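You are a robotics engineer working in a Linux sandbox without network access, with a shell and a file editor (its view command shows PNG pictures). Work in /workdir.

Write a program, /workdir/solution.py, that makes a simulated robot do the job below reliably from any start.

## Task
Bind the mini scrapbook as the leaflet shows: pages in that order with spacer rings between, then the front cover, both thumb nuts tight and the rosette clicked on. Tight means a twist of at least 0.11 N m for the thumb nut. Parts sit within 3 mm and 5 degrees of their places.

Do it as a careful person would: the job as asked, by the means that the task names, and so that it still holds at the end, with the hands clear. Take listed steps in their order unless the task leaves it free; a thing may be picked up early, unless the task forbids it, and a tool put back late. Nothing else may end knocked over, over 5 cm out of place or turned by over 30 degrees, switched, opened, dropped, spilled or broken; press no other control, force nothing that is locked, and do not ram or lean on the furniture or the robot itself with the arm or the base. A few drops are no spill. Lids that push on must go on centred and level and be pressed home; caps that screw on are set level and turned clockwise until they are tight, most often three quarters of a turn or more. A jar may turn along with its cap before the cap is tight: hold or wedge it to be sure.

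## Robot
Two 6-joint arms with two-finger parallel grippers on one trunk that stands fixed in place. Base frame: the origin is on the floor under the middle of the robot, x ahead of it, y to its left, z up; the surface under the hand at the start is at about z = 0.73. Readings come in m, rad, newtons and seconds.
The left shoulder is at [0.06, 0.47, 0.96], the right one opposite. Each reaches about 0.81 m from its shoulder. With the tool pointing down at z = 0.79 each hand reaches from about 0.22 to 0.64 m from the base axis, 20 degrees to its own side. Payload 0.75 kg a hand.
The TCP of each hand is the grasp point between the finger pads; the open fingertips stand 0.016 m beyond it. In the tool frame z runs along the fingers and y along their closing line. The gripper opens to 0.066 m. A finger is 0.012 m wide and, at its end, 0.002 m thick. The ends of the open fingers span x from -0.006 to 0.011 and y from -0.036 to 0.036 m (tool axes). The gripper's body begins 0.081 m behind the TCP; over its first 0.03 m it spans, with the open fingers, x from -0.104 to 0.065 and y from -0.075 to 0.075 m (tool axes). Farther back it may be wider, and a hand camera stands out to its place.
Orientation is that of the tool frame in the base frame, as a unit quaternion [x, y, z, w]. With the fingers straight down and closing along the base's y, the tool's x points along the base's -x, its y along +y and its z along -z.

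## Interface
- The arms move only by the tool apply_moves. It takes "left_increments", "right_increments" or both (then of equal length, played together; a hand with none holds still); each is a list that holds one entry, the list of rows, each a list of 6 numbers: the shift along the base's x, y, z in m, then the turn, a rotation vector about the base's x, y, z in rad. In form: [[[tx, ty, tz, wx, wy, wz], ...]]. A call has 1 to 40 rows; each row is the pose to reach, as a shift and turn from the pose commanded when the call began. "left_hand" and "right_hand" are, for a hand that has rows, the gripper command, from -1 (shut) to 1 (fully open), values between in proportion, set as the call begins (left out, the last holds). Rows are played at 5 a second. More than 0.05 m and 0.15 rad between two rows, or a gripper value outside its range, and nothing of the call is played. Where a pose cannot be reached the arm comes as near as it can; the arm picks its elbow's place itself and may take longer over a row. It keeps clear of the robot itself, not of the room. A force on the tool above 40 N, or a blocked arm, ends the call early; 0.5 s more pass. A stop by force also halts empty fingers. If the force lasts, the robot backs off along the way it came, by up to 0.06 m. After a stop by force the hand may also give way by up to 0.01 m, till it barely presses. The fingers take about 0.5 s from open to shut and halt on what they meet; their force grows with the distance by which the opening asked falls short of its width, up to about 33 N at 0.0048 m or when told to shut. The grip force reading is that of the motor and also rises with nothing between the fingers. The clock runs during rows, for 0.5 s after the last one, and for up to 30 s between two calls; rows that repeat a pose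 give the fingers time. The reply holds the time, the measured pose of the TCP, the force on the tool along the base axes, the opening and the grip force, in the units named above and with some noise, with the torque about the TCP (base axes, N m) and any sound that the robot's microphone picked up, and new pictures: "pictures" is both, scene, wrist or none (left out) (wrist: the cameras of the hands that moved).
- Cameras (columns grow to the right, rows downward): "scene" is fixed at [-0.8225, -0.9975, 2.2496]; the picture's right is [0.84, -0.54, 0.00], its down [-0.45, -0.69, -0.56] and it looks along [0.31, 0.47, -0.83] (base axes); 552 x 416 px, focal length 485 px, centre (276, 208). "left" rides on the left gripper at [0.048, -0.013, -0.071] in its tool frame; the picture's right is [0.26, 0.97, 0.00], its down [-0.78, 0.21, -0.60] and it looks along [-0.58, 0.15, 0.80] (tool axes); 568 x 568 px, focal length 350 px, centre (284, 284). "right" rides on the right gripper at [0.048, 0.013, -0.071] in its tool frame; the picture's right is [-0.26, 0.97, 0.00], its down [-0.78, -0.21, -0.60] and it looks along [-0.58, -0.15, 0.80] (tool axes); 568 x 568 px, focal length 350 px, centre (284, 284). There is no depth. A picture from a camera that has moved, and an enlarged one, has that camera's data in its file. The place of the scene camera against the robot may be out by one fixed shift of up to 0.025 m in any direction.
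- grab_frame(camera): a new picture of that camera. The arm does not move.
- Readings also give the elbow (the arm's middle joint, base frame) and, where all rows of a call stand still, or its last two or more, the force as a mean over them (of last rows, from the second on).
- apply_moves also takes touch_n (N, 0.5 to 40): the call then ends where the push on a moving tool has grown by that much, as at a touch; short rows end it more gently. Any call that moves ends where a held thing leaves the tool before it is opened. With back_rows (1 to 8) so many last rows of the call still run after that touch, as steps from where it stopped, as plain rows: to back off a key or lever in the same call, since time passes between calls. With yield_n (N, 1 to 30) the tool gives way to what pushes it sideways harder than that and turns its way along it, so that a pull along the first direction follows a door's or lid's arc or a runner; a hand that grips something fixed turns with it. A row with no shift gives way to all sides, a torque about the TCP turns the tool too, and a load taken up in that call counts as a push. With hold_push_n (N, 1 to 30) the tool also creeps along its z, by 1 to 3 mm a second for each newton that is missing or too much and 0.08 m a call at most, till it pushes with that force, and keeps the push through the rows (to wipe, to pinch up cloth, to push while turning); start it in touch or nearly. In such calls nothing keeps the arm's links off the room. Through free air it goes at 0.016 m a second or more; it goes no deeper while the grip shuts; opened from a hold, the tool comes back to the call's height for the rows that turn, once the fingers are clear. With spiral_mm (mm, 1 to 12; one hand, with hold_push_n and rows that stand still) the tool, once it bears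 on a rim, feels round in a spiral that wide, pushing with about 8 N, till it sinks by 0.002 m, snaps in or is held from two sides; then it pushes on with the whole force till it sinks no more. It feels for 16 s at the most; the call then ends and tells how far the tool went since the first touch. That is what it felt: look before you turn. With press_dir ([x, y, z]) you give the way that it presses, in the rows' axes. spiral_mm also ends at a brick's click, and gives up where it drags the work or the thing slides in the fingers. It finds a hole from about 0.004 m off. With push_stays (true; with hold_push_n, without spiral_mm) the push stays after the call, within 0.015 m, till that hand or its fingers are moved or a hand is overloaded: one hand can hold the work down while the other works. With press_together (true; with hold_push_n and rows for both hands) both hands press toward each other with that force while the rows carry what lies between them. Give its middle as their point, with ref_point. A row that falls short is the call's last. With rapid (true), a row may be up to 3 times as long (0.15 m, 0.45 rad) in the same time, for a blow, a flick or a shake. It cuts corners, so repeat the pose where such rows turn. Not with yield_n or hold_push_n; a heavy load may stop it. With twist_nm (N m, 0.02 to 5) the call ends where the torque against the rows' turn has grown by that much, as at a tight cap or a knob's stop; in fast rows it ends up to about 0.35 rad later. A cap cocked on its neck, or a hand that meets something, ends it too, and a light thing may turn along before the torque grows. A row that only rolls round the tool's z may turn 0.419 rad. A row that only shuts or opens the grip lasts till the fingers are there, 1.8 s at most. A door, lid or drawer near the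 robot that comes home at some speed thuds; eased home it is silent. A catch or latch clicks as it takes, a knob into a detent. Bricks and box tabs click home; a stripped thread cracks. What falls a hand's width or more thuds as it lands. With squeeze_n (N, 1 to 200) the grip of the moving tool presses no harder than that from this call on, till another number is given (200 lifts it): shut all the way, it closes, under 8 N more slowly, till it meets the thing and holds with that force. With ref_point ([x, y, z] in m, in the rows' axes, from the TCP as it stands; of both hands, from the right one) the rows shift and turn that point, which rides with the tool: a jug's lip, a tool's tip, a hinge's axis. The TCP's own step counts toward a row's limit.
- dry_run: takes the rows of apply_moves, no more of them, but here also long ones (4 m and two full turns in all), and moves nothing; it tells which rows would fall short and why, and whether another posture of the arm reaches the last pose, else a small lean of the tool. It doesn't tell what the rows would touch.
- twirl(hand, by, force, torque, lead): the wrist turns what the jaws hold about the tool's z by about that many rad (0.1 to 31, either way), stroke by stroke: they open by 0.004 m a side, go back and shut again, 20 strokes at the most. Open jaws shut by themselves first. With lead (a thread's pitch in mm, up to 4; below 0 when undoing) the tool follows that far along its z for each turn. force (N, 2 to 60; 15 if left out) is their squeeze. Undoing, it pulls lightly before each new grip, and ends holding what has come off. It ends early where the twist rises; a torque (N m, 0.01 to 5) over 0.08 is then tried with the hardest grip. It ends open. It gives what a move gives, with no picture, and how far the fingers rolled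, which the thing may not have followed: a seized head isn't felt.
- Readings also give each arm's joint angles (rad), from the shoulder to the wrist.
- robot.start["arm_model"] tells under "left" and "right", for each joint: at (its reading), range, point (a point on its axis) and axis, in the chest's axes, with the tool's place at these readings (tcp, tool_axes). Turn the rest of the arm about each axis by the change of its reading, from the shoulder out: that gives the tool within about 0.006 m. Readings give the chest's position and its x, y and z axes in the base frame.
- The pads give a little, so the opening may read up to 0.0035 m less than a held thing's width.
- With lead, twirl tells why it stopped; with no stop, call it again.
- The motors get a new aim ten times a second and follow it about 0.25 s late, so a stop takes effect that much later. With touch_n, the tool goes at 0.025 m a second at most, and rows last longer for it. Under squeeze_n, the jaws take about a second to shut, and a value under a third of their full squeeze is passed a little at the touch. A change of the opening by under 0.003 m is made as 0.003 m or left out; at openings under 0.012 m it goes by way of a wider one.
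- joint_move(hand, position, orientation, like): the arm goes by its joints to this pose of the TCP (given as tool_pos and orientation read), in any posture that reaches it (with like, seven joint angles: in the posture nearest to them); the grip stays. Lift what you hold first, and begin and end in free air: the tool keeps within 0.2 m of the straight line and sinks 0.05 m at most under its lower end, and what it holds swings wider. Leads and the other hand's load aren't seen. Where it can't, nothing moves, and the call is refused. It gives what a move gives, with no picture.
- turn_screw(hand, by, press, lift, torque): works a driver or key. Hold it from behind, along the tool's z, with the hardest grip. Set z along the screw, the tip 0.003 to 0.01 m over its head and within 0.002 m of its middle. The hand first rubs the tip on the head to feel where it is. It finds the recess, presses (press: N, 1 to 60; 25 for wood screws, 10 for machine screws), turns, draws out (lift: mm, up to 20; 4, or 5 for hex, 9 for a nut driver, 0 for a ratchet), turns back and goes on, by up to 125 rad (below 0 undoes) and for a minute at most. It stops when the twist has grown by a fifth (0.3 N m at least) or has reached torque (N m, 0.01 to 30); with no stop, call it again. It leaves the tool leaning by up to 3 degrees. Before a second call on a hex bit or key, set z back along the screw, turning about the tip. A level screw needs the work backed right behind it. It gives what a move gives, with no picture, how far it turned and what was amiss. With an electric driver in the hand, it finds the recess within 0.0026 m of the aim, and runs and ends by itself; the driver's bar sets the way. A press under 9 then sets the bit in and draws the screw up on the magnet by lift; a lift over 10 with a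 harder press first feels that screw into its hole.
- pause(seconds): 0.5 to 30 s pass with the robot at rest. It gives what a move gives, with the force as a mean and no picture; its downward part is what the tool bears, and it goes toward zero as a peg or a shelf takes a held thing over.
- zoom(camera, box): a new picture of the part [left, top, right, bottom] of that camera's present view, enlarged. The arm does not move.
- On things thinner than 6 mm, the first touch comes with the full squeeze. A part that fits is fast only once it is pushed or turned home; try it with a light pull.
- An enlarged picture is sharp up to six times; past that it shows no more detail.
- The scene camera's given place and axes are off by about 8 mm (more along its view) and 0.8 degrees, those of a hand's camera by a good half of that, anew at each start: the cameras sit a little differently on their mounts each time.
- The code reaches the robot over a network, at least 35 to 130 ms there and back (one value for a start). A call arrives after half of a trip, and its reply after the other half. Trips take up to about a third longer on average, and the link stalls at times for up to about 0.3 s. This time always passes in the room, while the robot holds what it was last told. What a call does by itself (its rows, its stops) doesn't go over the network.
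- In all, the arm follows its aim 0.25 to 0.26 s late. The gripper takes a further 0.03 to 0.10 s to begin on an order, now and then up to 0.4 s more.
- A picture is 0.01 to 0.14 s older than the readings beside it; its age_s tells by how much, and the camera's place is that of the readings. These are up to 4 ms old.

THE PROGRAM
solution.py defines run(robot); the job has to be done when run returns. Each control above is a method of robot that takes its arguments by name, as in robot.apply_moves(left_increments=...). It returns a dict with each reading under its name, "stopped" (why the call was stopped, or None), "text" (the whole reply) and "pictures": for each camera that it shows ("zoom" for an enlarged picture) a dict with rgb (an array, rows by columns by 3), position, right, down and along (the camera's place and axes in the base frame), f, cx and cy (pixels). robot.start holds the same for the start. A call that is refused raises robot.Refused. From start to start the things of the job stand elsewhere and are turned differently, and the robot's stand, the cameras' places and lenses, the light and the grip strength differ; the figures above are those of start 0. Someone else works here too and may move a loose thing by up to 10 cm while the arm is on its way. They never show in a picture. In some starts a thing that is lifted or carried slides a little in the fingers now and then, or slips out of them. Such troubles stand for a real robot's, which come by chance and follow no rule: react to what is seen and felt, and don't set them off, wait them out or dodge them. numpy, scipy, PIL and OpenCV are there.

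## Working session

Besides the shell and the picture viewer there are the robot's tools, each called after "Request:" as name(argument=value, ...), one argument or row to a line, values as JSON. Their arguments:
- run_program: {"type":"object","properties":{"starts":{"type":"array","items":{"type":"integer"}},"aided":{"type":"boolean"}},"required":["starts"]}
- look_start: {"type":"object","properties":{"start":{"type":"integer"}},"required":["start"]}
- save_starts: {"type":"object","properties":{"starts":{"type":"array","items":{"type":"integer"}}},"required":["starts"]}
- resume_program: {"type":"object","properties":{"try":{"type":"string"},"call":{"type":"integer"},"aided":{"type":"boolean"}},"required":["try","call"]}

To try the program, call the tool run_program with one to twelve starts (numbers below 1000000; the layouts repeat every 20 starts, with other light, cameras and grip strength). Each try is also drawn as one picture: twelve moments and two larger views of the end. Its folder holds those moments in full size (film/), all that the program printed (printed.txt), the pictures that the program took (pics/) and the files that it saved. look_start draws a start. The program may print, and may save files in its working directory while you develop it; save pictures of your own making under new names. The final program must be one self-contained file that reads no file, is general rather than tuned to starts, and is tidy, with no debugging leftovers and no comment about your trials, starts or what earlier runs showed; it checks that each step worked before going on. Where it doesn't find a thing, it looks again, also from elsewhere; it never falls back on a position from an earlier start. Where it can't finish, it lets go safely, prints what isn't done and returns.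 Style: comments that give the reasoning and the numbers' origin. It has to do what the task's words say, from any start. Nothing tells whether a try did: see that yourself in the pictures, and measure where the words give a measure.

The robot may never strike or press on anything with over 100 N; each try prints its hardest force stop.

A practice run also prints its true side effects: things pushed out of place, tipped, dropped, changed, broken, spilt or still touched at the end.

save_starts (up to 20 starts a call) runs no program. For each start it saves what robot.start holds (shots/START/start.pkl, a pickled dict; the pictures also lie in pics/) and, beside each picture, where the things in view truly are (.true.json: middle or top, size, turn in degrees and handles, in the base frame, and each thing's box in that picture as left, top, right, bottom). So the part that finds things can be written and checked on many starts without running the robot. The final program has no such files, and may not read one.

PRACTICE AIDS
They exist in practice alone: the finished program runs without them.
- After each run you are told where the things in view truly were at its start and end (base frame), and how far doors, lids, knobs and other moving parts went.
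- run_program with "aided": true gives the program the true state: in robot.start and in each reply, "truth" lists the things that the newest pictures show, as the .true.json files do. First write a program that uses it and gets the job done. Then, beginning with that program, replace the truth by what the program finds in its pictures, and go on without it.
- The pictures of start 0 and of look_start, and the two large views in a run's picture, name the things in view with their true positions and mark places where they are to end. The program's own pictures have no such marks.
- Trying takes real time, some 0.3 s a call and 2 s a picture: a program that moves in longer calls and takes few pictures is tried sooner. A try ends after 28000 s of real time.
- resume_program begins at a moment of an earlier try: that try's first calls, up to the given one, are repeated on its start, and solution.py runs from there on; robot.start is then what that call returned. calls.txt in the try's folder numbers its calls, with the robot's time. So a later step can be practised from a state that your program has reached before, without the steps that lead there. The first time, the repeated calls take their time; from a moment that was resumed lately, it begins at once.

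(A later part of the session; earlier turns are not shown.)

```bash
cd /workdir; cat src/a_geom.py src/b_vision.py
```

```text
import cv2
import numpy as np
from scipy.ndimage import gaussian_filter1d
from scipy.optimize import minimize
from scipy.spatial.transform import Rotation

# ---------------------------------------------------------------------------
# Rigid motions. Poses are 4 x 4 matrices; a twist is (shift, rotation vector).
# ---------------------------------------------------------------------------
MM = 0.001
EX, EY, EZ = np.eye(3)


def rot(vector):
    return cv2.Rodrigues(np.asarray(vector, float))[0]


def rotvec(matrix):
    return Rotation.from_matrix(matrix).as_rotvec()


def pose(shift=(0, 0, 0), turn=np.eye(3)):
    result = np.eye(4)
    result[:3, :3], result[:3, 3] = turn, shift
    return result


def inv(frame):
    return pose(-frame[:3, :3].T @ frame[:3, 3], frame[:3, :3].T)


def apply(frame, points):
    return points @ frame[:3, :3].T + frame[:3, 3]


def from_twist(twist):
    return pose(twist[:3], rot(twist[3:]))


def to_twist(frame):
    return np.r_[frame[:3, 3], rotvec(frame[:3, :3])]


def flat_pose(x, y, z=0.0, yaw=0.0):
    return pose((x, y, z), rot(yaw * EZ))


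def yaw_of(frame):
    return np.arctan2(frame[1, 0], frame[0, 0])


def tilt_of(frame):
    return np.arccos(np.clip(frame[2, 2], -1, 1))


def raised(frame, height):
    return pose(height * EZ) @ frame


def norm(vector):
    return float(np.linalg.norm(vector))


def leaning(azimuth, lean):
    """Tool axes with a level closing line and the fingers leaning toward the azimuth."""
    return rot(azimuth * EZ) @ rot(-lean * EY) @ np.diag([-1.0, 1.0, -1.0])


# ---------------------------------------------------------------------------
# The kit. Everything is told in the mat's frame: origin at the middle of its top,
# y along its length, z up. Sizes were measured in pictures of the kit.
# ---------------------------------------------------------------------------
MAT_HEIGHT = 0.748
MAT_HALF = np.array([0.153, 0.389])
GRID = 0.025
JIG = np.array([0.045, -0.005, 0.0])
SHEET_HALF_WIDTH, SHEET = 0.029, 0.003
HOLES = np.array([[-0.019, 0.056, 0.0], [0.019, 0.056, 0.0]])
POSTS = JIG + HOLES
POST_RADIUS, POST_TOP = 0.0024, 0.060
RING_RADIUS, RING = 0.0075, 0.006
NUT_RADIUS, NUT, NUT_COLLAR = 0.009, 0.011, 0.003
SHEET_STANDS = [(x, y) for y in (-0.2, 0.19) for x in (-0.1, 0.0, 0.1)]
RING_STANDS = [(x, y) for y in (-0.32, 0.32) for x in (-0.1, -0.05, 0.0, 0.05, 0.1)]
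SHEET_STAND_HEIGHT, RING_STAND_HEIGHT = 0.007, 0.006

# The leaflet's order, from the back cover up.
PAGE_ORDER = ("pink", "yellow", "green", "blue", "purple")
SHEET_COLOURS = PAGE_ORDER + ("teal",)

# Hues as (log R/G, log B/G) against the grey mat, which cancels light and colour cast.
HUES = {
    "wood": (0.19, -0.29), "yellow": (0.19, -0.80), "blue": (-0.29, 0.28),
    "teal": (-0.39, -0.06), "pink": (0.42, 0.04), "purple": (0.27, 0.37),
    "green": (-0.28, -0.41), "red": (0.69, -0.01),
}


def hue_filter(colour):
    """RGB weights that give 0 on anything grey, shadows included, and 1 on this colour."""
    rgb = np.exp([HUES[colour][0], 0.0, HUES[colour][1]])
    weights = (rgb - rgb.mean()) / rgb.max()
    return weights / (weights @ weights)


BRIGHTNESS = np.full(3, 0.5)
FILTERS = {colour: hue_filter(colour) for colour in HUES}

# One sample of an edge: its middle, its extent, the way out of the body, the RGB
# weights that fall across it, how far it is trusted, and whether it is a thin dark line.
EDGE = np.dtype([("at", float, 3), ("along", float, 3), ("out", float, 3),
                 ("filter", float, 3), ("trust", float), ("line", bool)])


def edge_samples(at, along, out, weights, trust=1.0, line=False):
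    samples = np.zeros(len(at), EDGE)
    for field, value in zip(EDGE.names, (at, along, out, weights, trust, line)):
        samples[field] = value
    return samples


def segment(start, end, out, weights, step=0.005, **more):
    start, end = np.asarray(start, float), np.asarray(end, float)
    count = max(1, round(norm(end - start) / step))
    share = 0.04 + 0.92 * (np.arange(count) + 0.5) / count
    return edge_samples(start + np.outer(share, end - start), 0.9 * (end - start) / count,
                        out, weights, **more)


def circle(centre, radius, weights, count=24, hole=False):
    angle = (np.arange(count) + 0.5) * 2 * np.pi / count
    out = np.c_[np.cos(angle), np.sin(angle), np.zeros(count)]
    return edge_samples(centre + radius * out, np.cross(EZ, out) * 2.5 * radius / count,
                        -out if hole else out, weights)


def facing(samples, eye):
    return ((eye - samples["at"]) * samples["out"]).sum(1) > 0


def rectangle(low, high, height, weights):
    (x0, y0), (x1, y1) = low[:2], high[:2]
    corners = np.array([[x0, y0, height], [x1, y0, height], [x1, y1, height], [x0, y1, height]])
    return np.concatenate([segment(corners[i], corners[(i + 1) % 4], out, weights)
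                           for i, out in enumerate((-EY, EX, EY, -EX))])


def top_rim(samples, eye):
    """A rim that faces the camera only borders the body's own side, so it counts less."""
    samples["trust"][facing(samples, eye)] = 0.3
    return samples


def flanks(foot, radius, height, eye, weights, step):
    """The two outlines of an upright cylinder."""
    toward = (eye - foot) * [1, 1, 0]
    distance = max(norm(toward), 1.01 * radius)
    toward, share = toward / distance, radius / distance
    outs = [share * toward + side * np.sqrt(1 - share ** 2) * np.cross(EZ, toward)
            for side in (-1, 1)]
    return np.concatenate([segment(foot + radius * out, foot + radius * out + height * EZ,
                                   out, weights, step) for out in outs])


class Thing:
    """A body with its origin at the middle of its underside."""
    boxes = ()

    def __init__(self, name, colour, place=None):
        self.name, self.colour, self.place = name, colour, place
        self.filter = FILTERS[colour]


class Sheet(Thing):
    """A page or a cover: 3 mm board with two holes; a page bears a photo 6 mm high."""

    def __init__(self, colour, place=None):
        cover = colour == "teal"
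        super().__init__("front cover" if cover else colour + " page", colour, place)
        self.boxes = [((-SHEET_HALF_WIDTH, -0.0675 if cover else -0.0575, 0),
                       (SHEET_HALF_WIDTH, 0.0675, SHEET))]
        if not cover:
            self.boxes.append(((-0.021, -0.053, SHEET), (0.021, 0.002, SHEET + RING)))

    def edges(self, eye):
        holes = [circle(hole + SHEET * EZ, 0.0032, BRIGHTNESS, 12, hole=True) for hole in HOLES]
        return np.concatenate([top_rim(rectangle(*self.boxes[0], SHEET, self.filter), eye), *holes])


class Disc(Thing):
    """A ring or a nut: a short upright cylinder with a hole."""

    def __init__(self, name, colour, radius, foot, top, bore, place):
        super().__init__(name, colour, place)
        self.radius, self.foot, self.top, self.bore = radius, foot, top, bore
        half = 0.7 * radius
        self.boxes = [((-half, -half, foot), (half, half, top))]

    def edges(self, eye):
        below = circle(self.foot * EZ, self.radius, self.filter)
        below["trust"] = 0.3
        return np.concatenate([
            top_rim(circle(self.top * EZ, self.radius, self.filter), eye),
            circle(self.top * EZ, self.bore, BRIGHTNESS, 12, hole=True),
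            flanks(self.foot * EZ, self.radius, self.top - self.foot, eye, self.filter, 0.002),
            below[facing(below, eye)]])


def ring(place):
    return Disc("spacer ring", "wood", RING_RADIUS, 0.0, RING, 0.003, place)


def nut(place):
    return Disc("thumb nut", "yellow", NUT_RADIUS, NUT_COLLAR, NUT, 0.0027, place)


class Mat(Thing):
    """The mat's grid, the jig's four blocks and the back cover with its posts."""

    def __init__(self):
        super().__init__("mat", "wood", np.eye(4))
        spans = [((0.030, -0.0106), (0.039, 0.0106)), ((-0.039, -0.0106), (-0.030, 0.0106)),
                 ((-0.0234, 0.0686), (0.0234, 0.0775)), ((-0.0234, -0.0775), (0.0234, -0.0686))]
        self.blocks = [(JIG + (*low, 0), JIG + (*high, 0.009)) for low, high in spans]
        self.back = JIG + (-0.0285, -0.0672, 0), JIG + (0.0285, 0.0672, SHEET)
        posts = [(post - (0.002, 0.002, 0), post + (0.002, 0.002, POST_TOP)) for post in POSTS]
        self.boxes = self.blocks + [self.back] + posts
        faint = dict(step=0.0125, trust=0.7, line=True)
        self.grid = np.concatenate(
            [segment((x, -0.4, 0), (x, 0.4, 0), EX, 0, **faint) for x in GRID * np.arange(-5, 6)]
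            + [segment((-0.16, y, 0), (0.16, y, 0), EY, 0, **faint) for y in GRID * np.arange(-15, 16)])

    def edges(self, eye):
        parts = [self.grid, top_rim(rectangle(*self.back, SHEET, FILTERS["teal"]), eye)]
        for low, high in self.blocks:
            top, bottom = (rectangle(low, high, z, self.filter) for z in (high[2], 0.0))
            parts += [top[~facing(top, eye)], bottom[facing(bottom, eye)]]
        parts += [flanks(post + 0.005 * EZ, POST_RADIUS, POST_TOP - 0.007, eye,
                         FILTERS["yellow"], 0.003) for post in POSTS]
        return np.concatenate(parts)


def visible_edges(things, eye, others=()):
    """The things' edge samples in the mat's frame, less those that any body hides."""
    parts = []
    for thing in things:
        samples = thing.edges(apply(inv(thing.place), eye))
        samples["at"] = apply(thing.place, samples["at"])
        for field in ("along", "out"):
            samples[field] = samples[field] @ thing.place[:3, :3].T
        parts.append(samples)
    samples = np.concatenate(parts)
    # Grid lines are so faint that they need 4 mm of clear mat around them.
    margin = np.where(samples["line"], 0.004, -0.0002)[:, None]
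    seen = np.ones(len(samples), bool)
    for thing in (*things, *others):
        local = inv(thing.place)
        start = apply(local, samples["at"])
        ray = apply(local, eye) - start + 1e-9
        for low, high in thing.boxes:
            one, two = (low - margin - start) / ray, (high + margin - start) / ray
            enter, leave = np.minimum(one, two).max(1), np.maximum(one, two).min(1)
            seen &= ~((enter < leave) & (leave > 1e-3) & (enter < 1))
    return samples[seen]


# ---------------------------------------------------------------------------
# Pictures
# ---------------------------------------------------------------------------
def sample(image, pixels):
    """Bilinear values at pixels of any shape (OpenCV wants a map under 32768 wide)."""
    flat = pixels.reshape(-1, 2).astype(np.float32)
    padded = np.vstack([flat, np.zeros((1000 - len(flat) % 1000, 2), np.float32)])
    values = cv2.remap(image, padded.reshape(-1, 1000, 2), None, cv2.INTER_LINEAR)
    depth = image.shape[2:]
    return values.reshape(-1, *depth)[:len(flat)].reshape(*pixels.shape[:-1], *depth)


def mat_colour(rgb):
    """The commonest bluish grey of a picture that is mostly mat."""
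    pixels = rgb[::2, ::2].reshape(-1, 3).astype(float)
    pixels = pixels[pixels.sum(1) > 170]
    hue = np.log((pixels[:, [0, 2]] + 1) / (pixels[:, [1]] + 1))
    counts, reds, blues = np.histogram2d(*hue.T, bins=25, range=[[-0.17, 0.08], [0.02, 0.27]])
    i, j = np.unravel_index(cv2.GaussianBlur(counts, (0, 0), 1).argmax(), counts.shape)
    near = np.abs(hue - [reds[i], blues[j]]).max(1) < 0.03
    return np.median(pixels[near] if near.any() else pixels, 0)


class View:
    """A picture, with its colours told against the mat's."""

    def __init__(self, picture, grey):
        self.rgb = picture["rgb"]
        self.focal = picture["f"]
        self.centre = np.array([picture["cx"], picture["cy"]]) - 0.5
        self.size = np.array(self.rgb.shape[1::-1])
        self.image = (self.rgb / grey).astype(np.float32)
        self.fingers = np.zeros(self.rgb.shape[:2], np.float32)

    def hide(self, corners):
        """Marks the outline of a convex body, given in the camera's frame, as finger."""
        hull = cv2.convexHull(self.project(corners).clip(-30000, 30000).astype(np.int32))
        cv2.fillConvexPoly(self.fingers, hull, 1.0)

    def project(self, points):
        """Pixels of points in the camera's frame; those behind it land far outside."""
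        return points[..., :2] / np.maximum(points[..., 2:], 1e-4) * self.focal + self.centre

    def inside(self, pixels, border=0):
        return ((pixels > border) & (pixels < self.size - 1 - border)).all(-1)

    def mask(self, colour):
        logs = np.log(cv2.GaussianBlur(self.image, (0, 0), 1) + 0.01)
        hue, wanted = logs[..., [0, 2]] - logs[..., [1]], np.array(HUES[colour])
        strength = hue @ wanted / (wanted @ wanted)
        off = np.linalg.norm(hue - strength[..., None] * wanted, axis=-1)
        return ((strength > 0.45) & (strength < 1.6) & (off < 0.09)
                & (logs.max(2) > -1.0)).astype(np.float32)

    def plan(self, image, camera, points):
        """The image's values at points of the mat's frame."""
        return sample(image, self.project(apply(inv(camera), points)).clip(-9, 9999))

    def match(self, samples, to_camera, reach):
        """Searches across each edge sample, `reach` pixels either way, for its step.

        Gives the places found, the normals in the picture and the strengths (0: none).
        """
        def pixels(offset):
            return self.project(apply(to_camera, samples["at"] + offset))

        middle = pixels(0)
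        along = pixels(samples["along"] / 2) - pixels(-samples["along"] / 2)
        normal = along[:, ::-1] * [1, -1] / (np.linalg.norm(along, axis=1)[:, None] + 1e-9)
        normal *= np.sign(((pixels(samples["out"] * 1e-4) - middle) * normal).sum(1))[:, None]
        across = np.arange(-reach - 4, reach + 4.01, 0.5)
        lengthwise = np.linspace(-0.45, 0.45, 7)
        profile = sample(self.image, middle[:, None, None]
                         + across[:, None, None] * normal[:, None, None]
                         + lengthwise[:, None] * along[:, None, None]).mean(2)
        # Both responses are scaled to about 1 on a clean edge or line.
        response = -6 * gaussian_filter1d((profile * samples["filter"][:, None]).sum(2), 1.6, order=1)
        light = profile.mean(2).clip(0.05)
        valley = 240 * gaussian_filter1d(light, 2.4, order=2) / light.mean(1, keepdims=True).clip(0.2)
        coloured = np.abs(profile / light[..., None] - 1).max((1, 2)) > 0.1
        valley[coloured | (np.abs(valley).max(1) > 2.5)] = 0
        response = np.where(samples["line"][:, None], valley, response)
        before, here, after = response[:, 7:-9], response[:, 8:-8], response[:, 9:-7]
        score = np.minimum(here, 1) * np.exp(-0.85 * (across[8:-8] / reach) ** 2)
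        score[(here <= before) | (here < after) | (here < 0.12)] = 0
        best = np.arange(len(samples)), score.argmax(1)
        bend = np.minimum(before[best] - 2 * here[best] + after[best], -1e-9)
        offset = across[8:-8][best[1]] + (0.25 * (before[best] - after[best]) / bend).clip(-0.5, 0.5)
        return middle + offset[:, None] * normal, normal, np.where(score[best] > 0, here[best], 0)


class Fit:
    """Fits a body's pose in the camera's frame to the edges in a view.

    `edges(eye)` gives the body's edge samples in its own frame. The columns of `spread`
    are the twists, in that frame, by which the guess may be off (one deviation each).
    `support` is the share of the edges in view that were found where the fit puts them.
    """

    def __init__(self, view, edges, guess, spread, reaches):
        self.pose, self.support, self.count = guess, 0.0, 0
        self.information = np.zeros((6, 6))
        amount = np.zeros(spread.shape[1])
        for reach in reaches:
            samples = edges(inv(self.pose)[:3, 3])
            pixels = view.project(apply(self.pose, samples["at"]))
            usable = view.inside(pixels, 6) & (sample(view.fingers, pixels.clip(-9, 9999)) < 0.01)
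            if reach > 6:
                usable &= ~samples["line"]
            samples = samples[usable]
            if len(samples) < 6:
                return
            found, normal, strength = view.match(samples, self.pose, reach)
            weight = samples["trust"] * np.minimum(strength / 0.6, 1) / 0.5 ** 2
            for scale in (0.4, 0.3, 0.2, 0.15, 0.15):
                points = apply(self.pose, samples["at"])
                miss = ((view.project(points) - found) * normal).sum(1)
                slope = np.c_[normal, -(normal * points[:, :2]).sum(1) / points[:, 2]]
                slope = (slope * view.focal / points[:, 2:]) @ self.pose[:3, :3]
                jacobian = np.c_[slope, np.cross(samples["at"], slope)]
                weighted = jacobian.T * weight / (1 + (miss / (scale * reach)) ** 2)
                self.information = weighted @ jacobian
                amount -= np.linalg.solve(
                    spread.T @ self.information @ spread + np.eye(len(amount)),
                    spread.T @ weighted @ miss + amount)
                self.pose = guess @ from_twist(spread @ amount)
            good = (strength > 0) & (np.abs(miss) < 0.35 * reach)
            firm = samples["trust"] * ~samples["line"]
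            self.support, self.count = firm @ good / max(firm.sum(), 1), int(good.sum())
            self.samples, self.miss, self.strength = samples, miss, strength
```

```bash
cd /workdir; cat src/c_find.py src/d_arm.py
```

```text
def plan_points(low, high, height, step):
    """A level grid of points; rows run along x and columns along y."""
    xs, ys = (np.arange(a, b, step) for a, b in zip(low, high))
    return np.stack(np.meshgrid(xs, ys, [height], indexing="ij"), -1)[:, :, 0]


def blob_response(mask, size, border, step):
    """1 where the mask fills a box of that size and none of the border round it."""
    inner, outer = (2 * np.round(np.array(box)[::-1] / step / 2).astype(int) + 1
                    for box in (size, np.add(size, 2 * border)))
    within, around = (cv2.boxFilter(mask, -1, tuple(box), normalize=False) for box in (inner, outer))
    return within / inner.prod() - (around - within) / (outer.prod() - inner.prod())


def find_mat(view, camera):
    """The mat's pose in the frame that `camera` is given in, good to about 5 mm.

    Slides the pattern of the stands and the jig over a plan view of the picture.
    """
    step = 0.003
    points = plan_points((0.0, -0.8), (0.9, 0.8), MAT_HEIGHT + 0.008, step)
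    sheets = {colour: blob_response(view.plan(view.mask(colour), camera, points),
                                    (0.058, 0.128), 0.018, step) for colour in SHEET_COLOURS}
    any_sheet = np.max(list(sheets.values()), 0)
    rings = blob_response(view.plan(view.mask("wood"), camera, points), (0.018, 0.018), 0.009, step)
    pattern = ([(any_sheet, stand) for stand in SHEET_STANDS] + [(sheets["teal"], JIG[:2])]
               + [(0.3 * rings, stand) for stand in RING_STANDS])
    best = -np.inf, None
    for yaw in np.radians(np.arange(-20, 21, 2)):
        score = 0
        for response, (x, y) in pattern:
            rows, columns, _ = rot(yaw * EZ) @ (x, y, 0) / step
            score += cv2.warpAffine(response, np.array([[1, 0, -columns], [0, 1, -rows]]),
                                    response.shape[::-1])
        if score.max() > best[0]:
            x, y, _ = points.reshape(-1, 3)[score.argmax()]
            best = score.max(), flat_pose(x, y, MAT_HEIGHT, yaw)
    return best[1]


def sheets_on_stands(view, camera):
    """The sheets that this view shows lying on stands, known by their colours."""
    masks = {colour: view.mask(colour) for colour in SHEET_COLOURS}
    sheets = []
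    for x, y in SHEET_STANDS:
        points = plan_points((x - 0.025, y - 0.05), (x + 0.025, y + 0.06), 0.01, 0.002)
        shares = {colour: view.plan(mask, camera, points).mean() for colour, mask in masks.items()}
        colour = max(shares, key=shares.get)
        if shares[colour] > 0.2:
            sheets.append(Sheet(colour, flat_pose(x, y, SHEET_STAND_HEIGHT)))
    return sheets


# ---------------------------------------------------------------------------
# The arms
# ---------------------------------------------------------------------------
JOINTS = [0, 1, 3, 4, 5, 6]     # the third of the seven readings is a dummy
SHOULDER = 1
WRIST_TO_TCP = 0.2
REACH = 0.585                   # shoulder to wrist; the straight arm has 0.606
OPENING = 0.066

# Where the hand cameras are meant to sit, in the tool's frame.
MOUNTS = {"left": pose((0.04803, -0.01275, -0.07095), rot(np.radians([-31.11, -23.95, 72.48]))),
          "right": pose((0.04803, 0.01275, -0.07095), rot(np.radians([-25.67, -33.34, 100.86])))}

# The outline of the right hand's open fingers as its camera sees it (the left is its
# mirror image): start and end in mm, and the way out of the finger.
FINGER_OUTLINE = [
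    ((-1.1, 32.9, 13.0), (-9.8, 35.2, -14.1), -EX), ((-0.9, -32.0, 12.9), (-9.05, -33.6, -14.5), -EX),
    ((0.6, 32.85, 14.55), (6.6, 32.95, 14.7), EZ), ((0.6, -32.0, 14.2), (6.6, -32.05, 14.3), EZ),
    ((10.0, 33.3, 13.0), (15.8, 43.1, -13.0), EX), ((9.6, -33.4, 13.0), (15.7, -42.2, -13.6), EX),
]

# A wedge round one finger, from the same outline: x, distance behind its pad, z.
FINGER = MM * np.array([(-1.3, 0, 15.5), (9.3, 0, 15.5), (-1.3, 2, 15.5), (9.3, 2, 15.5),
                        (-24, 0, -55), (24, 0, -55), (-24, 27, -55), (24, 27, -55)])

# How far the truth may lie from the readings (one deviation): the six joints' zeros, the
# give of four joints per N m of weight, the base's shift and tilt, the camera's mount.
ERROR_SPREAD = np.r_[0.1, [0.03] * 4, 0.06, [0.004] * 4, 0.03, 0.03, 0.004, 0.01, 0.01,
                     [0.005] * 3, [0.008] * 3]
ZEROS, GIVE, BASE_SHIFT, BASE_TILT, MOUNT = (slice(a, b) for a, b in
                                             ((0, 6), (6, 10), (10, 13), (13, 15), (15, 21)))
# What a single look leaves unexplained: the readings' noise and the kit's own tolerances.
LOOK_NOISE = np.diag([0.2 * MM] * 3 + [0.0012] * 3)


def adjoint(frame):
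    """Carries a twist out of the given frame into its parent."""
    turn = frame[:3, :3]
    return np.block([[turn, np.cross(frame[:3, 3], turn.T).T], [np.zeros((3, 3)), turn]])


class Kinematics:
    """One arm's chain of joints in the robot's base frame."""

    def __init__(self, start, side):
        model = start["arm_model"][side]
        chest = np.array([0.0, 0.0, round(start["chest position"][2], 2)])
        self.zero, self.limits = (np.array(model[key])[JOINTS] for key in ("at", "range"))
        self.points = np.array(model["point"])[JOINTS] + chest
        axes = np.array(model["axis"])[JOINTS]
        self.axes = axes / np.linalg.norm(axes, axis=1)[:, None]
        self.tool = pose(model["tcp"] + chest,
                         Rotation.from_matrix(np.transpose(model["tool_axes"])).as_matrix())

    def chain(self, angles):
        """The tool's pose, and each joint's axis and a point on it."""
        frame, axes, points = np.eye(4), [], []
        for axis, point, angle in zip(self.axes, self.points, angles - self.zero):
            axes.append(frame[:3, :3] @ axis)
            points.append(apply(frame, point))
            turn = rot(axis * angle)
            frame = frame @ pose(point - turn @ point, turn)
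        return frame @ self.tool, np.array(axes), np.array(points)

    def forward(self, angles):
        return self.chain(angles)[0]

    def inverse(self, goal, angles):
        angles = np.array(angles, float)
        for _ in range(60):
            tool, axes, points = self.chain(angles)
            miss = np.r_[goal[:3, 3] - tool[:3, 3], rotvec(goal[:3, :3] @ tool[:3, :3].T)]
            if np.abs(miss).max() < 1e-6:
                break
            jacobian = np.c_[np.cross(axes, tool[:3, 3] - points), axes].T
            step = np.linalg.solve(jacobian.T @ jacobian + 1e-6 * np.eye(6), jacobian.T @ miss)
            angles += step * min(1, 0.3 / np.abs(step).max())
            angles[2] = max(angles[2], 0.2)     # stay with the elbow up
        return angles

    def loads(self, angles):
        """Torques of the links' weight (about 0.9 kg each) on the four middle joints."""
        tool, axes, points = self.chain(angles)
        weights = [(1, (points[1] + points[2]) / 2), (2, (points[2] + points[4]) / 2),
                   (4, (2 * points[4] + tool[:3, 3]) / 3)]
        return np.array([sum(np.cross(at - points[joint], -9 * EZ) @ axes[joint]
                             for link, at in weights if link >= joint) for joint in (1, 2, 3, 4)])


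class Calibration:
    """Learns, from looks at the mat and the fingers, where the tool truly is."""

    def __init__(self, kinematics, side, base):
        self.kinematics, self.nominal_mount, self.nominal_base = kinematics, MOUNTS[side], base
        self.errors = np.zeros(len(ERROR_SPREAD))
        self.covariance = np.diag(ERROR_SPREAD ** 2)
        self.looks = []

    @property
    def mount(self):
        return self.nominal_mount @ from_twist(self.errors[MOUNT])

    @property
    def base(self):
        shoulder = pose(self.kinematics.points[SHOULDER])
        offset = from_twist(np.r_[self.errors[BASE_SHIFT], self.errors[BASE_TILT], 0])
        return self.nominal_base @ shoulder @ offset @ inv(shoulder)

    def offsets(self, loads):
        return self.errors[ZEROS] + np.r_[0, self.errors[GIVE] * loads, 0]

    def tool(self, angles):
        return self.base @ self.kinematics.forward(angles + self.offsets(self.kinematics.loads(angles)))

    def angles(self, goal, near):
        """The joint readings at which the tool is truly at the goal."""
        true = self.kinematics.inverse(inv(self.base) @ goal, near + self.errors[ZEROS])
        return true - self.offsets(self.kinematics.loads(true - self.errors[ZEROS]))

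    def camera(self, angles, loads):
        """The camera's pose, and its twist (own frame) for each of the errors."""
        tool, axes, points = self.kinematics.chain(angles + self.offsets(loads))
        camera = tool @ self.mount
        axes = np.vstack([axes, EX, EY])
        points = np.vstack([points, points[[SHOULDER, SHOULDER]]])
        turns = adjoint(inv(camera)) @ np.c_[np.cross(points, axes), axes].T
        shifts = adjoint(inv(camera))[:, :3]
        return self.base @ camera, np.c_[turns[:, :6], turns[:, 1:5] * loads, shifts,
                                         turns[:, 6:], np.eye(6)]

    def spread(self, angles):
        """The camera's pose and the twists (own frame) by which it may be off."""
        camera, jacobian = self.camera(angles, self.kinematics.loads(angles))
        return camera, np.linalg.cholesky(jacobian @ self.covariance @ jacobian.T + LOOK_NOISE ** 2)

    def learn(self, angles, fit):
        """Adds a fit of the mat, or with no angles one of the fingers, and solves anew."""
        seen = inv(fit.pose)
        # Neighbouring edge samples share their faults, so they count a quarter each.
        information = adjoint(seen).T @ fit.information @ adjoint(seen) / 4
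        covariance = np.linalg.inv(information + np.eye(6)) + LOOK_NOISE ** 2
        loads = None if angles is None else self.kinematics.loads(angles)
        self.looks.append((angles, loads, seen, np.linalg.inv(np.linalg.cholesky(covariance))))
        for _ in range(3):
            normal, pull = np.diag(ERROR_SPREAD ** -2.0), self.errors / ERROR_SPREAD ** 2
            for look in self.looks:
                miss, jacobian = self.residual(*look)
                # One look that disagrees with the others loses its say.
                weight = 1 if look is self.looks[-1] and len(self.looks) < 8 else 1 / (1 + miss @ miss / 40)
                normal, pull = normal + weight * jacobian.T @ jacobian, pull + weight * jacobian.T @ miss
            self.covariance = np.linalg.inv(normal)
            self.errors = self.errors - self.covariance @ pull

    def residual(self, angles, loads, seen, whiten):
        if angles is None:
            camera, jacobian = self.mount, np.eye(len(self.errors))[MOUNT]
        else:
            camera, jacobian = self.camera(angles, loads)
        return whiten @ to_twist(inv(seen) @ camera), whiten @ jacobian


class Arm:
    def __init__(self, robot, side):
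        self.robot, self.side = robot, side
        self.sign = 1 if side == "left" else -1
        self.kinematics = Kinematics(robot.start, side)
        self.calibration = Calibration(self.kinematics, side, pose(-MAT_HEIGHT * EZ))
        self.read(robot.start)
        self.goal = self.angles.copy()      # the readings that were last asked for
        self.command = self.angles.copy()   # what was sent to get them
        self.lag = np.array([0, 0.015, -0.01, 0, 0, 0.0])
        self.rising = False
        self.grey = None

    def read(self, reply):
        self.reply = reply
        tool = pose(reply[self.side + "_tool_pos"],
                    Rotation.from_quat(reply[self.side + "_orientation"]).as_matrix())
        # The tool's pose is read more finely than the joints, so the angles come from it.
        self.angles = self.kinematics.inverse(tool, np.array(reply[self.side + "_joint angles"])[JOINTS])
        self.width = reply[self.side + "_gripper_width"]
        self.force = np.array(reply[self.side + "_ft_force"])

    @property
    def tool(self):
        return self.calibration.tool(self.angles)

    @property
    def aim(self):
        return self.calibration.tool(self.goal)

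    @property
    def camera(self):
        return self.tool @ self.calibration.mount

    def reaches(self, tool, reach=REACH):
        shoulder = apply(self.calibration.base, self.kinematics.points[SHOULDER])
        return norm(apply(tool, -WRIST_TO_TCP * EZ) - shoulder) <= reach

    def bearing(self, point):
        x, y, _ = point - apply(self.calibration.base, self.kinematics.points[SHOULDER])
        return np.arctan2(y, x)

    def send(self, commands, width=None, **options):
        """Plays joint commands as rows, split where the interface's limits ask for it."""
        if width is not None:
            options[self.side + "_hand"] = float(np.clip(2 * width / OPENING - 1, -1, 1))
        steps = [self.command]
        for command in commands:
            change = to_twist(inv(self.kinematics.forward(steps[-1])) @ self.kinematics.forward(command))
            count = 1 + int(max(norm(change[:3]) / 0.046, norm(change[3:]) / 0.135))
            steps += list(np.linspace(steps[-1], command, count + 1)[1:])
        for first in range(1, len(steps), 40):
            chunk = steps[first:first + 40]
            origin = self.kinematics.forward(self.command)
            rows = [[*(tool[:3, 3] - origin[:3, 3]), *rotvec(tool[:3, :3] @ origin[:3, :3].T)]
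                    for tool in map(self.kinematics.forward, chunk)]
            options[self.side + "_increments"] = [np.array(rows).tolist()]
            self.read(self.robot.apply_moves(**options))
            self.command = chunk[-1]
            if self.reply["stopped"] or "out of reach" in self.reply["text"]:
                # Both make the robot take up its present pose as the command.
                self.goal, self.command, self.rising = self.angles, self.angles, False
                return False
        return True

    def follow(self, tools, **options):
        """Moves through true poses of the tool, allowing for the joints' lag."""
        commands = []
        for tool in tools:
            goal = self.calibration.angles(tool, self.goal)
            if abs(goal[SHOULDER] - self.goal[SHOULDER]) > 0.002:
                self.rising = goal[SHOULDER] < self.goal[SHOULDER]
            self.goal = goal
            commands.append(goal + self.lag)
            if self.rising:
                commands[-1][SHOULDER] -= 0.0042 * self.kinematics.loads(goal)[0]
        return self.send(commands, **options)

    def path(self, *stops, step=0.03):
        """Poses from the last aim through the stops. The wrist goes in straight lines,
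        which keeps it within reach, and the fingertips' height changes evenly."""
        tools, start = [], self.aim
        for stop in stops:
            turn = rotvec(stop[:3, :3] @ start[:3, :3].T)
            wrists = [apply(end, -WRIST_TO_TCP * EZ) for end in (start, stop)]
            count = 1 + int(max(norm(stop[:3, 3] - start[:3, 3]) / step, norm(turn) / 0.11))
            for share in np.arange(1, count + 1) / count:
                axes = rot(share * turn) @ start[:3, :3]
                at = wrists[0] + share * (wrists[1] - wrists[0]) + WRIST_TO_TCP * axes[:, 2]
                at[2] = start[2, 3] + share * (stop[2, 3] - start[2, 3])
                tools.append(pose(at, axes))
            start = stop
        return tools

    def move(self, *stops, step=0.03, rest=1, **options):
        return self.follow(self.path(*stops, step=step) + [stops[-1]] * rest, **options)

    def nudge(self, shift, turn=(0, 0, 0), about=(0, 0, 0), rows=1, **options):
        """Shifts the command itself, and turns it about a point of the tool."""
        commanded = self.calibration.tool(self.command)
        centre = apply(commanded, np.array(about))
        commands = []
        for share in np.arange(1, rows + 1) / rows:
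            change = pose(centre + share * np.array(shift), rot(share * np.array(turn))) @ pose(-centre)
            commands.append(self.calibration.angles(change @ commanded, self.command))
        done = self.send(commands, **options)
        self.goal, self.rising = self.angles, False
        return done

    def miss(self, goal, point):
        """How far a point of the tool, and the tool's axes, are from where the goal has them."""
        tool = self.tool
        return apply(tool, point) - apply(goal, point), rotvec(tool[:3, :3] @ goal[:3, :3].T)

    def descend(self, goal, point, clearance, tolerance):
        """Brings a point of the tool down through free air to just above its goal.

        The joints stick and then jump by about a millimetre, and the shoulder has 25 mm of
        play when it reverses. So the hand only ever goes down, and it waits wherever it is
        outside a funnel that narrows to the tolerance.
        """
        for _ in range(30):
            shift, turn = self.miss(goal, point)
            left, aside = shift[2] - clearance, norm(shift[:2])
            trace('desc', shift, turn, self)
            inside = aside < tolerance + 0.3 * max(left, 0) and norm(turn) < 0.015 + max(left, 0)
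            if left < 0.8 * MM and inside:
                self.lag += 0.5 * (self.command - self.angles - self.lag)
                return True
            if shift[2] < -3 * MM:
                break
            drop = np.clip(0.5 * left, MM, 10 * MM) if inside else np.clip(0.2 * left, 0, 3 * MM)
            self.nudge(np.r_[-0.65 * shift[:2], -drop], -0.6 * turn * (norm(turn) > 0.008), point)
        return False

    def sink(self, goal, point, preload, steering=0.5):
        """Goes on down to the goal in small steps; False if something holds the tool up.

        The arm is a spring of about 0.6 N per mm, so the lead of the command, which stops
        growing at `preload`, sets the push.
        """
        lead, waited = 0.0, 0
        while waited < 5:
            shift, turn = self.miss(goal, point)
            trace('sink %.1f' % (lead * 1000), shift, turn, self)
            if shift[2] < 0.7 * MM:
                return True
            drop = min(np.clip(0.5 * shift[2], 1.2 * MM, 8 * MM), max(preload - lead, 0))
            waited += drop < 0.5 * MM
            self.nudge(np.r_[-steering * shift[:2], -drop], about=point)
            lead = max(lead + drop - (shift[2] - self.miss(goal, point)[0][2]), 0)
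        return False

    def set_width(self, width, rows=3, **options):
        return self.send([self.command] * rows, width, **options)

    def picture(self, box=None):
        if box is None:
            picture = self.robot.grab_frame(camera=self.side)["pictures"][self.side]
        else:
            picture = self.robot.zoom(camera=self.side, box=box)["pictures"]["zoom"]
        return self.view(picture)

    def view(self, picture):
        if self.grey is None:
            self.grey = mat_colour(picture["rgb"])
        view = View(picture, self.grey)
        margin = 1.2 * MM + 1.5 * np.sqrt(np.diag(self.calibration.covariance)[MOUNT][:3].max())
        for side in (-1, 1):
            corners = np.array([(x + (margin if x > 0 else -margin),
                                 side * (self.width / 2 + y + (margin if y else -margin)),
                                 z + margin * (z > 0)) for x, y, z in FINGER])
            view.hide(apply(inv(self.calibration.mount), corners))
        return view

    def fit_fingers(self, views):
        """Fits the open fingers in the mean of several views, where all else blurs away."""
        view = View({"rgb": np.mean([view.rgb for view in views], 0), "f": views[0].focal,
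                     "cx": views[0].centre[0] + 0.5, "cy": views[0].centre[1] + 0.5}, self.grey)
        mirror = np.array([1, -self.sign, 1]) * MM
        samples = np.concatenate([segment(start * mirror, end * mirror, out, -0.7 * BRIGHTNESS, MM)
                                  for start, end, out in FINGER_OUTLINE])
        mount = self.calibration.mount
        # The mount may be 10 mm off, which is 40 pixels.
        return Fit(view, lambda eye: samples, inv(mount), adjoint(mount) * ERROR_SPREAD[MOUNT],
                   (60, 40, 20, 10, 5, 3))

    def fit_mat(self, view, things, others=()):
        camera, spread = self.calibration.spread(self.angles)
        # Three deviations of the view's middle, in pixels, set how far the search goes.
        distance = camera[2, 3] / max(-camera[2, 2], 0.5)
        doubt = 3 * view.focal * norm(spread[:2] / distance + spread[[4, 3]] * [[1], [-1]])
        reaches = [reach for reach in (20, 14, 10, 7, 5) if reach < 1.5 * doubt] + [4, 3]
        return Fit(view, lambda eye: visible_edges(things, eye, others), inv(camera),
                   adjoint(camera) @ spread * 2, reaches)
```

```bash
cd /workdir; cat src/e_job.py src/f_work.py dev/hook.py dev/x2.py build.sh
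```

```text
# ---------------------------------------------------------------------------
# The job
# ---------------------------------------------------------------------------
TRAVEL = 0.105      # TCP height at which fingers and load clear the posts by 25 mm


class Unfinished(Exception):
    """A step could not be done."""


class Job:
    def __init__(self, robot):
        self.robot = robot
        self.left, self.right = Arm(robot, "left"), Arm(robot, "right")
        self.arms = self.right, self.left
        self.mat = Mat()
        self.supply = [ring(flat_pose(x, y, RING_STAND_HEIGHT)) for x, y in RING_STANDS]
        self.book = []

    @property
    def things(self):
        return [self.mat, *self.supply, *self.book]

    def other(self, arm):
        return self.left if arm is self.right else self.right

    def over(self, arm, point, azimuth, lean=0.0):
        """The tool at a point, leaning at least as asked and as far as the reach needs."""
        while lean < np.radians(50) and not arm.reaches(pose(point, leaning(azimuth, lean))):
            lean += 0.02
        return pose(point, leaning(azimuth, lean))

    def travel(self, arm, goal, height=TRAVEL, **options):
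        """Up, across and down."""
        start = arm.aim
        stops = [raised(end, height - end[2, 3]) for end in (start, goal) if end[2, 3] < height]
        return arm.move(*stops, goal, **options)

    def park(self, arm):
        """Over the arm's own end of the table, well clear of the other's work."""
        goal = arm.calibration.base @ pose((0.33, 0.36 * arm.sign, MAT_HEIGHT + 0.17),
                                           leaning(-0.4 * arm.sign, 0.0))
        self.travel(arm, goal, step=0.045, rest=0)

    def look(self, arm):
        """Takes a picture and learns the arm's errors from the kit in it."""
        view = arm.picture()
        fit = arm.fit_mat(view, self.things)
        if fit.support > 0.5 and fit.count > 60:
            arm.calibration.learn(arm.angles, fit)
        return view

    def find_kit(self, arm):
        """Looks for the mat from above until the three sheets on this side are seen."""
        first = arm.view(self.robot.start["pictures"][arm.side])
        for x, y in ((0.30, 0.2), (0.36, 0.2), (0.26, 0.28), (0.30, 0.12), (0.40, 0.28), (0.24, 0.15)):
            arm.move(pose((x, y * arm.sign, 0.23), leaning(0.0, 0.0)), step=0.045, rest=2)
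            arm.grey = None
            view = arm.picture()
            if not arm.calibration.looks:
                fingers = arm.fit_fingers([first, view])
                if fingers.support < 0.8:
                    continue
                arm.calibration.learn(None, fingers)
            mat = find_mat(view, raised(arm.camera, MAT_HEIGHT))
            sheets = [sheet for sheet in sheets_on_stands(view, inv(mat) @ raised(arm.camera, MAT_HEIGHT))
                      if sheet.place[1, 3] * arm.sign > 0]
            if len(sheets) == 3:
                arm.calibration.nominal_base = inv(mat)
                fit = arm.fit_mat(view, self.things + sheets)
                if fit.support > 0.6:
                    arm.calibration.learn(arm.angles, fit)
                    self.supply += sheets
                    return
                arm.calibration.nominal_base = pose(-MAT_HEIGHT * EZ)
        raise Unfinished("the kit was not found")

    def survey(self, arm):
        """Looks from postures like those of the work: over the stands and at the posts."""
        for x, y, z, turn, lean in ((-0.04, 0.12, 0.17, 0, 0), (-0.10, 0.22, 0.09, 40, 0),
                                    (-0.10, 0.30, 0.07, 0, 15), (0.05, 0.29, 0.08, -40, 25),
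                                    (0.04, 0.20, 0.09, 0, 10), (-0.07, 0.03, 0.10, 0, 0),
                                    (0.01, 0.03, 0.11, -35, 25), (0.01, 0.03, 0.11, 25, 25)):
            point = np.array([x, y * arm.sign, z])
            azimuth = arm.bearing(point) + np.radians(turn) * arm.sign
            self.travel(arm, self.over(arm, point, azimuth, np.radians(lean)), z, step=0.045, rest=2)
            self.look(arm)


    def grip(self, arm, local, places, azimuths, depth, lean=0.0):
        """Tool poses that hold a thing's point `local` at each of its places.

        All have the same lean, so that the thing stays level. The fingers' lowest corner
        lies `depth` under that point.
        """
        while True:
            pad = np.array([3.5 * MM, 0, 16 * MM - (depth - 6.5 * MM * np.sin(lean)) / np.cos(lean)])
            tools = [pose(apply(place, local), leaning(azimuth, lean)) @ pose(-pad)
                     for place, azimuth in zip(places, azimuths)]
            if lean > np.radians(48) or all(arm.reaches(raised(tool, height)) for tool in tools
                                            for height in (0, TRAVEL - tool[2, 3])):
                return tools
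            lean += 0.02


import pickle, time
np.set_printoptions(precision=2, suppress=True, linewidth=200)
def err(arm, goal=None):
    g = arm.aim if goal is None else goal; t = arm.tool
    return np.r_[(t[:3,3]-g[:3,3])*1000, np.degrees(rotvec(t[:3,:3]@g[:3,:3].T))]
def save(job, name):
    r = job.robot; job.robot = job.left.robot = job.right.robot = None
    pickle.dump(job, open(name, 'wb')); job.robot = job.left.robot = job.right.robot = r
_learn = Calibration.learn
def learn(self, angles, fit):
    before = None if angles is None else self.tool(angles)
    _learn(self, angles, fit)
    if angles is not None: print('look sup %.2f n %d shift' % (fit.support, fit.count), (self.tool(angles)[:3,3]-before[:3,3])*1000)
Calibration.learn = learn
def log(*a): print(*a)
PICS=[]
def snap(job, arm, tag, zoom=None, **kw):
    v = arm.picture(zoom); cv2.imwrite('s%02d_%s.png' % (len(PICS), tag), v.rgb[..., ::-1])
    PICS.append(dict(tag=tag, side=arm.side, rgb=v.rgb, f=v.focal, c=v.centre, angles=arm.angles, tool=arm.tool, cam=arm.camera, width=arm.width, grey=arm.grey, **kw))
    pickle.dump(PICS, open('pics.pkl','wb')); return v
def truth(rep):
    T = rep.get('truth') or []; T = T if isinstance(T, list) else T['things']
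    return [(t['name'][:6], t['centre'], t['yaw'], t['tilt']) for t in T]
import sys, types
_m = sys.modules['sol'] = types.ModuleType('sol')
for _k, _v in list(globals().items()):
    if isinstance(_v, type) and _v.__module__ == __name__: _v.__module__ = 'sol'; setattr(_m, _k, _v)
def load_job(robot, name):
    job = pickle.load(open(name, 'rb')); job.robot = job.left.robot = job.right.robot = robot; return job
def trace(tag, shift, turn, arm): print('  ', tag, shift*1000, np.degrees(turn), arm.force)
_send = Arm.send
def send(self, commands, *a, **k):
    ok = _send(self, commands, *a, **k)
    if not ok: print('!!', self.reply['stopped'], self.reply['text'][:300].replace('\n', ' | '))
    return ok
Arm.send = send
_read = Arm.read
def read(self, reply):
    _read(self, reply)
    for l in reply.get('text','').split('\n'):
        if any(w in l for w in ('sound','heard','click','thud','crack','left the')): print('TEXT', l)
Arm.read = read
def run(robot):
    job = Job(robot); L, R = job.left, job.right
    job.park(L); job.find_kit(R); job.survey(R); job.park(R); job.find_kit(L); job.survey(L); job.park(L); save(job,'job.pkl')
    Z=[184,150,384,350]; last=[L]
    def do(A, thing, local, seat, azs, depth, opening, squeeze, key, down):
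        if last[0] is not A: job.park(last[0])
        last[0]=A
        pick, put = job.grip(A, local, [thing.place, seat], azs, depth, np.radians(10))
        print('==',A.side,thing.name,'lean', np.degrees(np.pi-tilt_of(pick)),'lag',A.lag*1000)
        point = apply(inv(pick)@thing.place, local)
        job.travel(A, raised(pick,.035), width=opening); snap(job,A,'pre',place=thing.place)
        A.descend(pick, point, 2*MM, 1.2*MM); A.sink(pick,point,5*MM)
        A.set_width(0, 7, squeeze_n=squeeze); print('closed', A.width, A.reply[A.side+'_grasp_force'], err(A,pick))
        held = inv(A.tool)@thing.place; job.supply.remove(thing); A.goal=A.angles
        A.move(raised(A.tool,.04),step=.01); print('lifted',A.width,err(A)); snap(job,A,'lifted',held=held)
        c = apply(held, local); held = pose((0,-c[1],0))@held
        yaw = 0 if isinstance(thing,Sheet) else azs[1]-azs[0]
        put = seat@flat_pose(0,0,0,yaw)@inv(held); top = raised(put, POST_TOP-seat[2,3]); point=apply(held,key)
        job.travel(A, raised(top,.02), top[2,3]+.035); snap(job,A,'hover',held=held)
        if not isinstance(thing,Sheet): snap(job,A,'hoverz',Z,held=held)
        A.descend(top, point, 2.5*MM, .6*MM)
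        ok = A.sink(raised(top,-5*MM), point, 10*MM); print('engaged',ok)
        if not ok: snap(job,A,'blocked',held=held); raise Exception('blocked')
        A.sink(raised(put,min(down,POST_TOP-seat[2,3]-8*MM)),point,10*MM,0); snap(job,A,'down',held=held)
        A.set_width(opening); A.goal=A.angles; A.move(raised(top,.03),step=.012); print('up',err(A)); snap(job,A,'after',seat=seat)
        print([t for t in truth(A.reply) if abs(t[1][1]+.0)<.06 and t[1][0]>.43])
        thing.place=seat; job.book.append(thing); save(job,'job%d.pkl'%len(job.book))
    z=SHEET
    for colour in SHEET_COLOURS:
        sheet=[t for t in job.supply if t.colour==colour][0]; A=L if sheet.place[1,3]>0 else R
        do(A, sheet, np.array([0,.045,SHEET/2]), flat_pose(*JIG[:2],z), [-A.sign*np.pi/2]*2, 5*MM, .066, 12, np.array([0,.056,0]), 2*MM); z+=SHEET
        if colour=='teal': break
        for B,p in ((A,POSTS[0 if A is L else 1]),(job.other(A),POSTS[1 if A is L else 0])):
            r=min([t for t in job.supply if t.colour=='wood' and t.place[1,3]*B.sign>0],key=lambda t:t.place[0,3])
            do(B, r, np.array([0,0,RING/2]), flat_pose(*p[:2],z), [B.bearing(r.place[:3,3]), B.bearing(p)-.2*B.sign], 7*MM, .034, 25, np.zeros(3), 25*MM)
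        z+=RING
    job.park(last[0]); save(job,'jobend.pkl')
#!/bin/sh
cd /workdir; cat src/[a-y]_*.py > solution.py; if [ -n "$1" ]; then cat dev/hook.py "$@" >> solution.py; else cat src/z_*.py >> solution.py; fi; python3 -m py_compile solution.py
```

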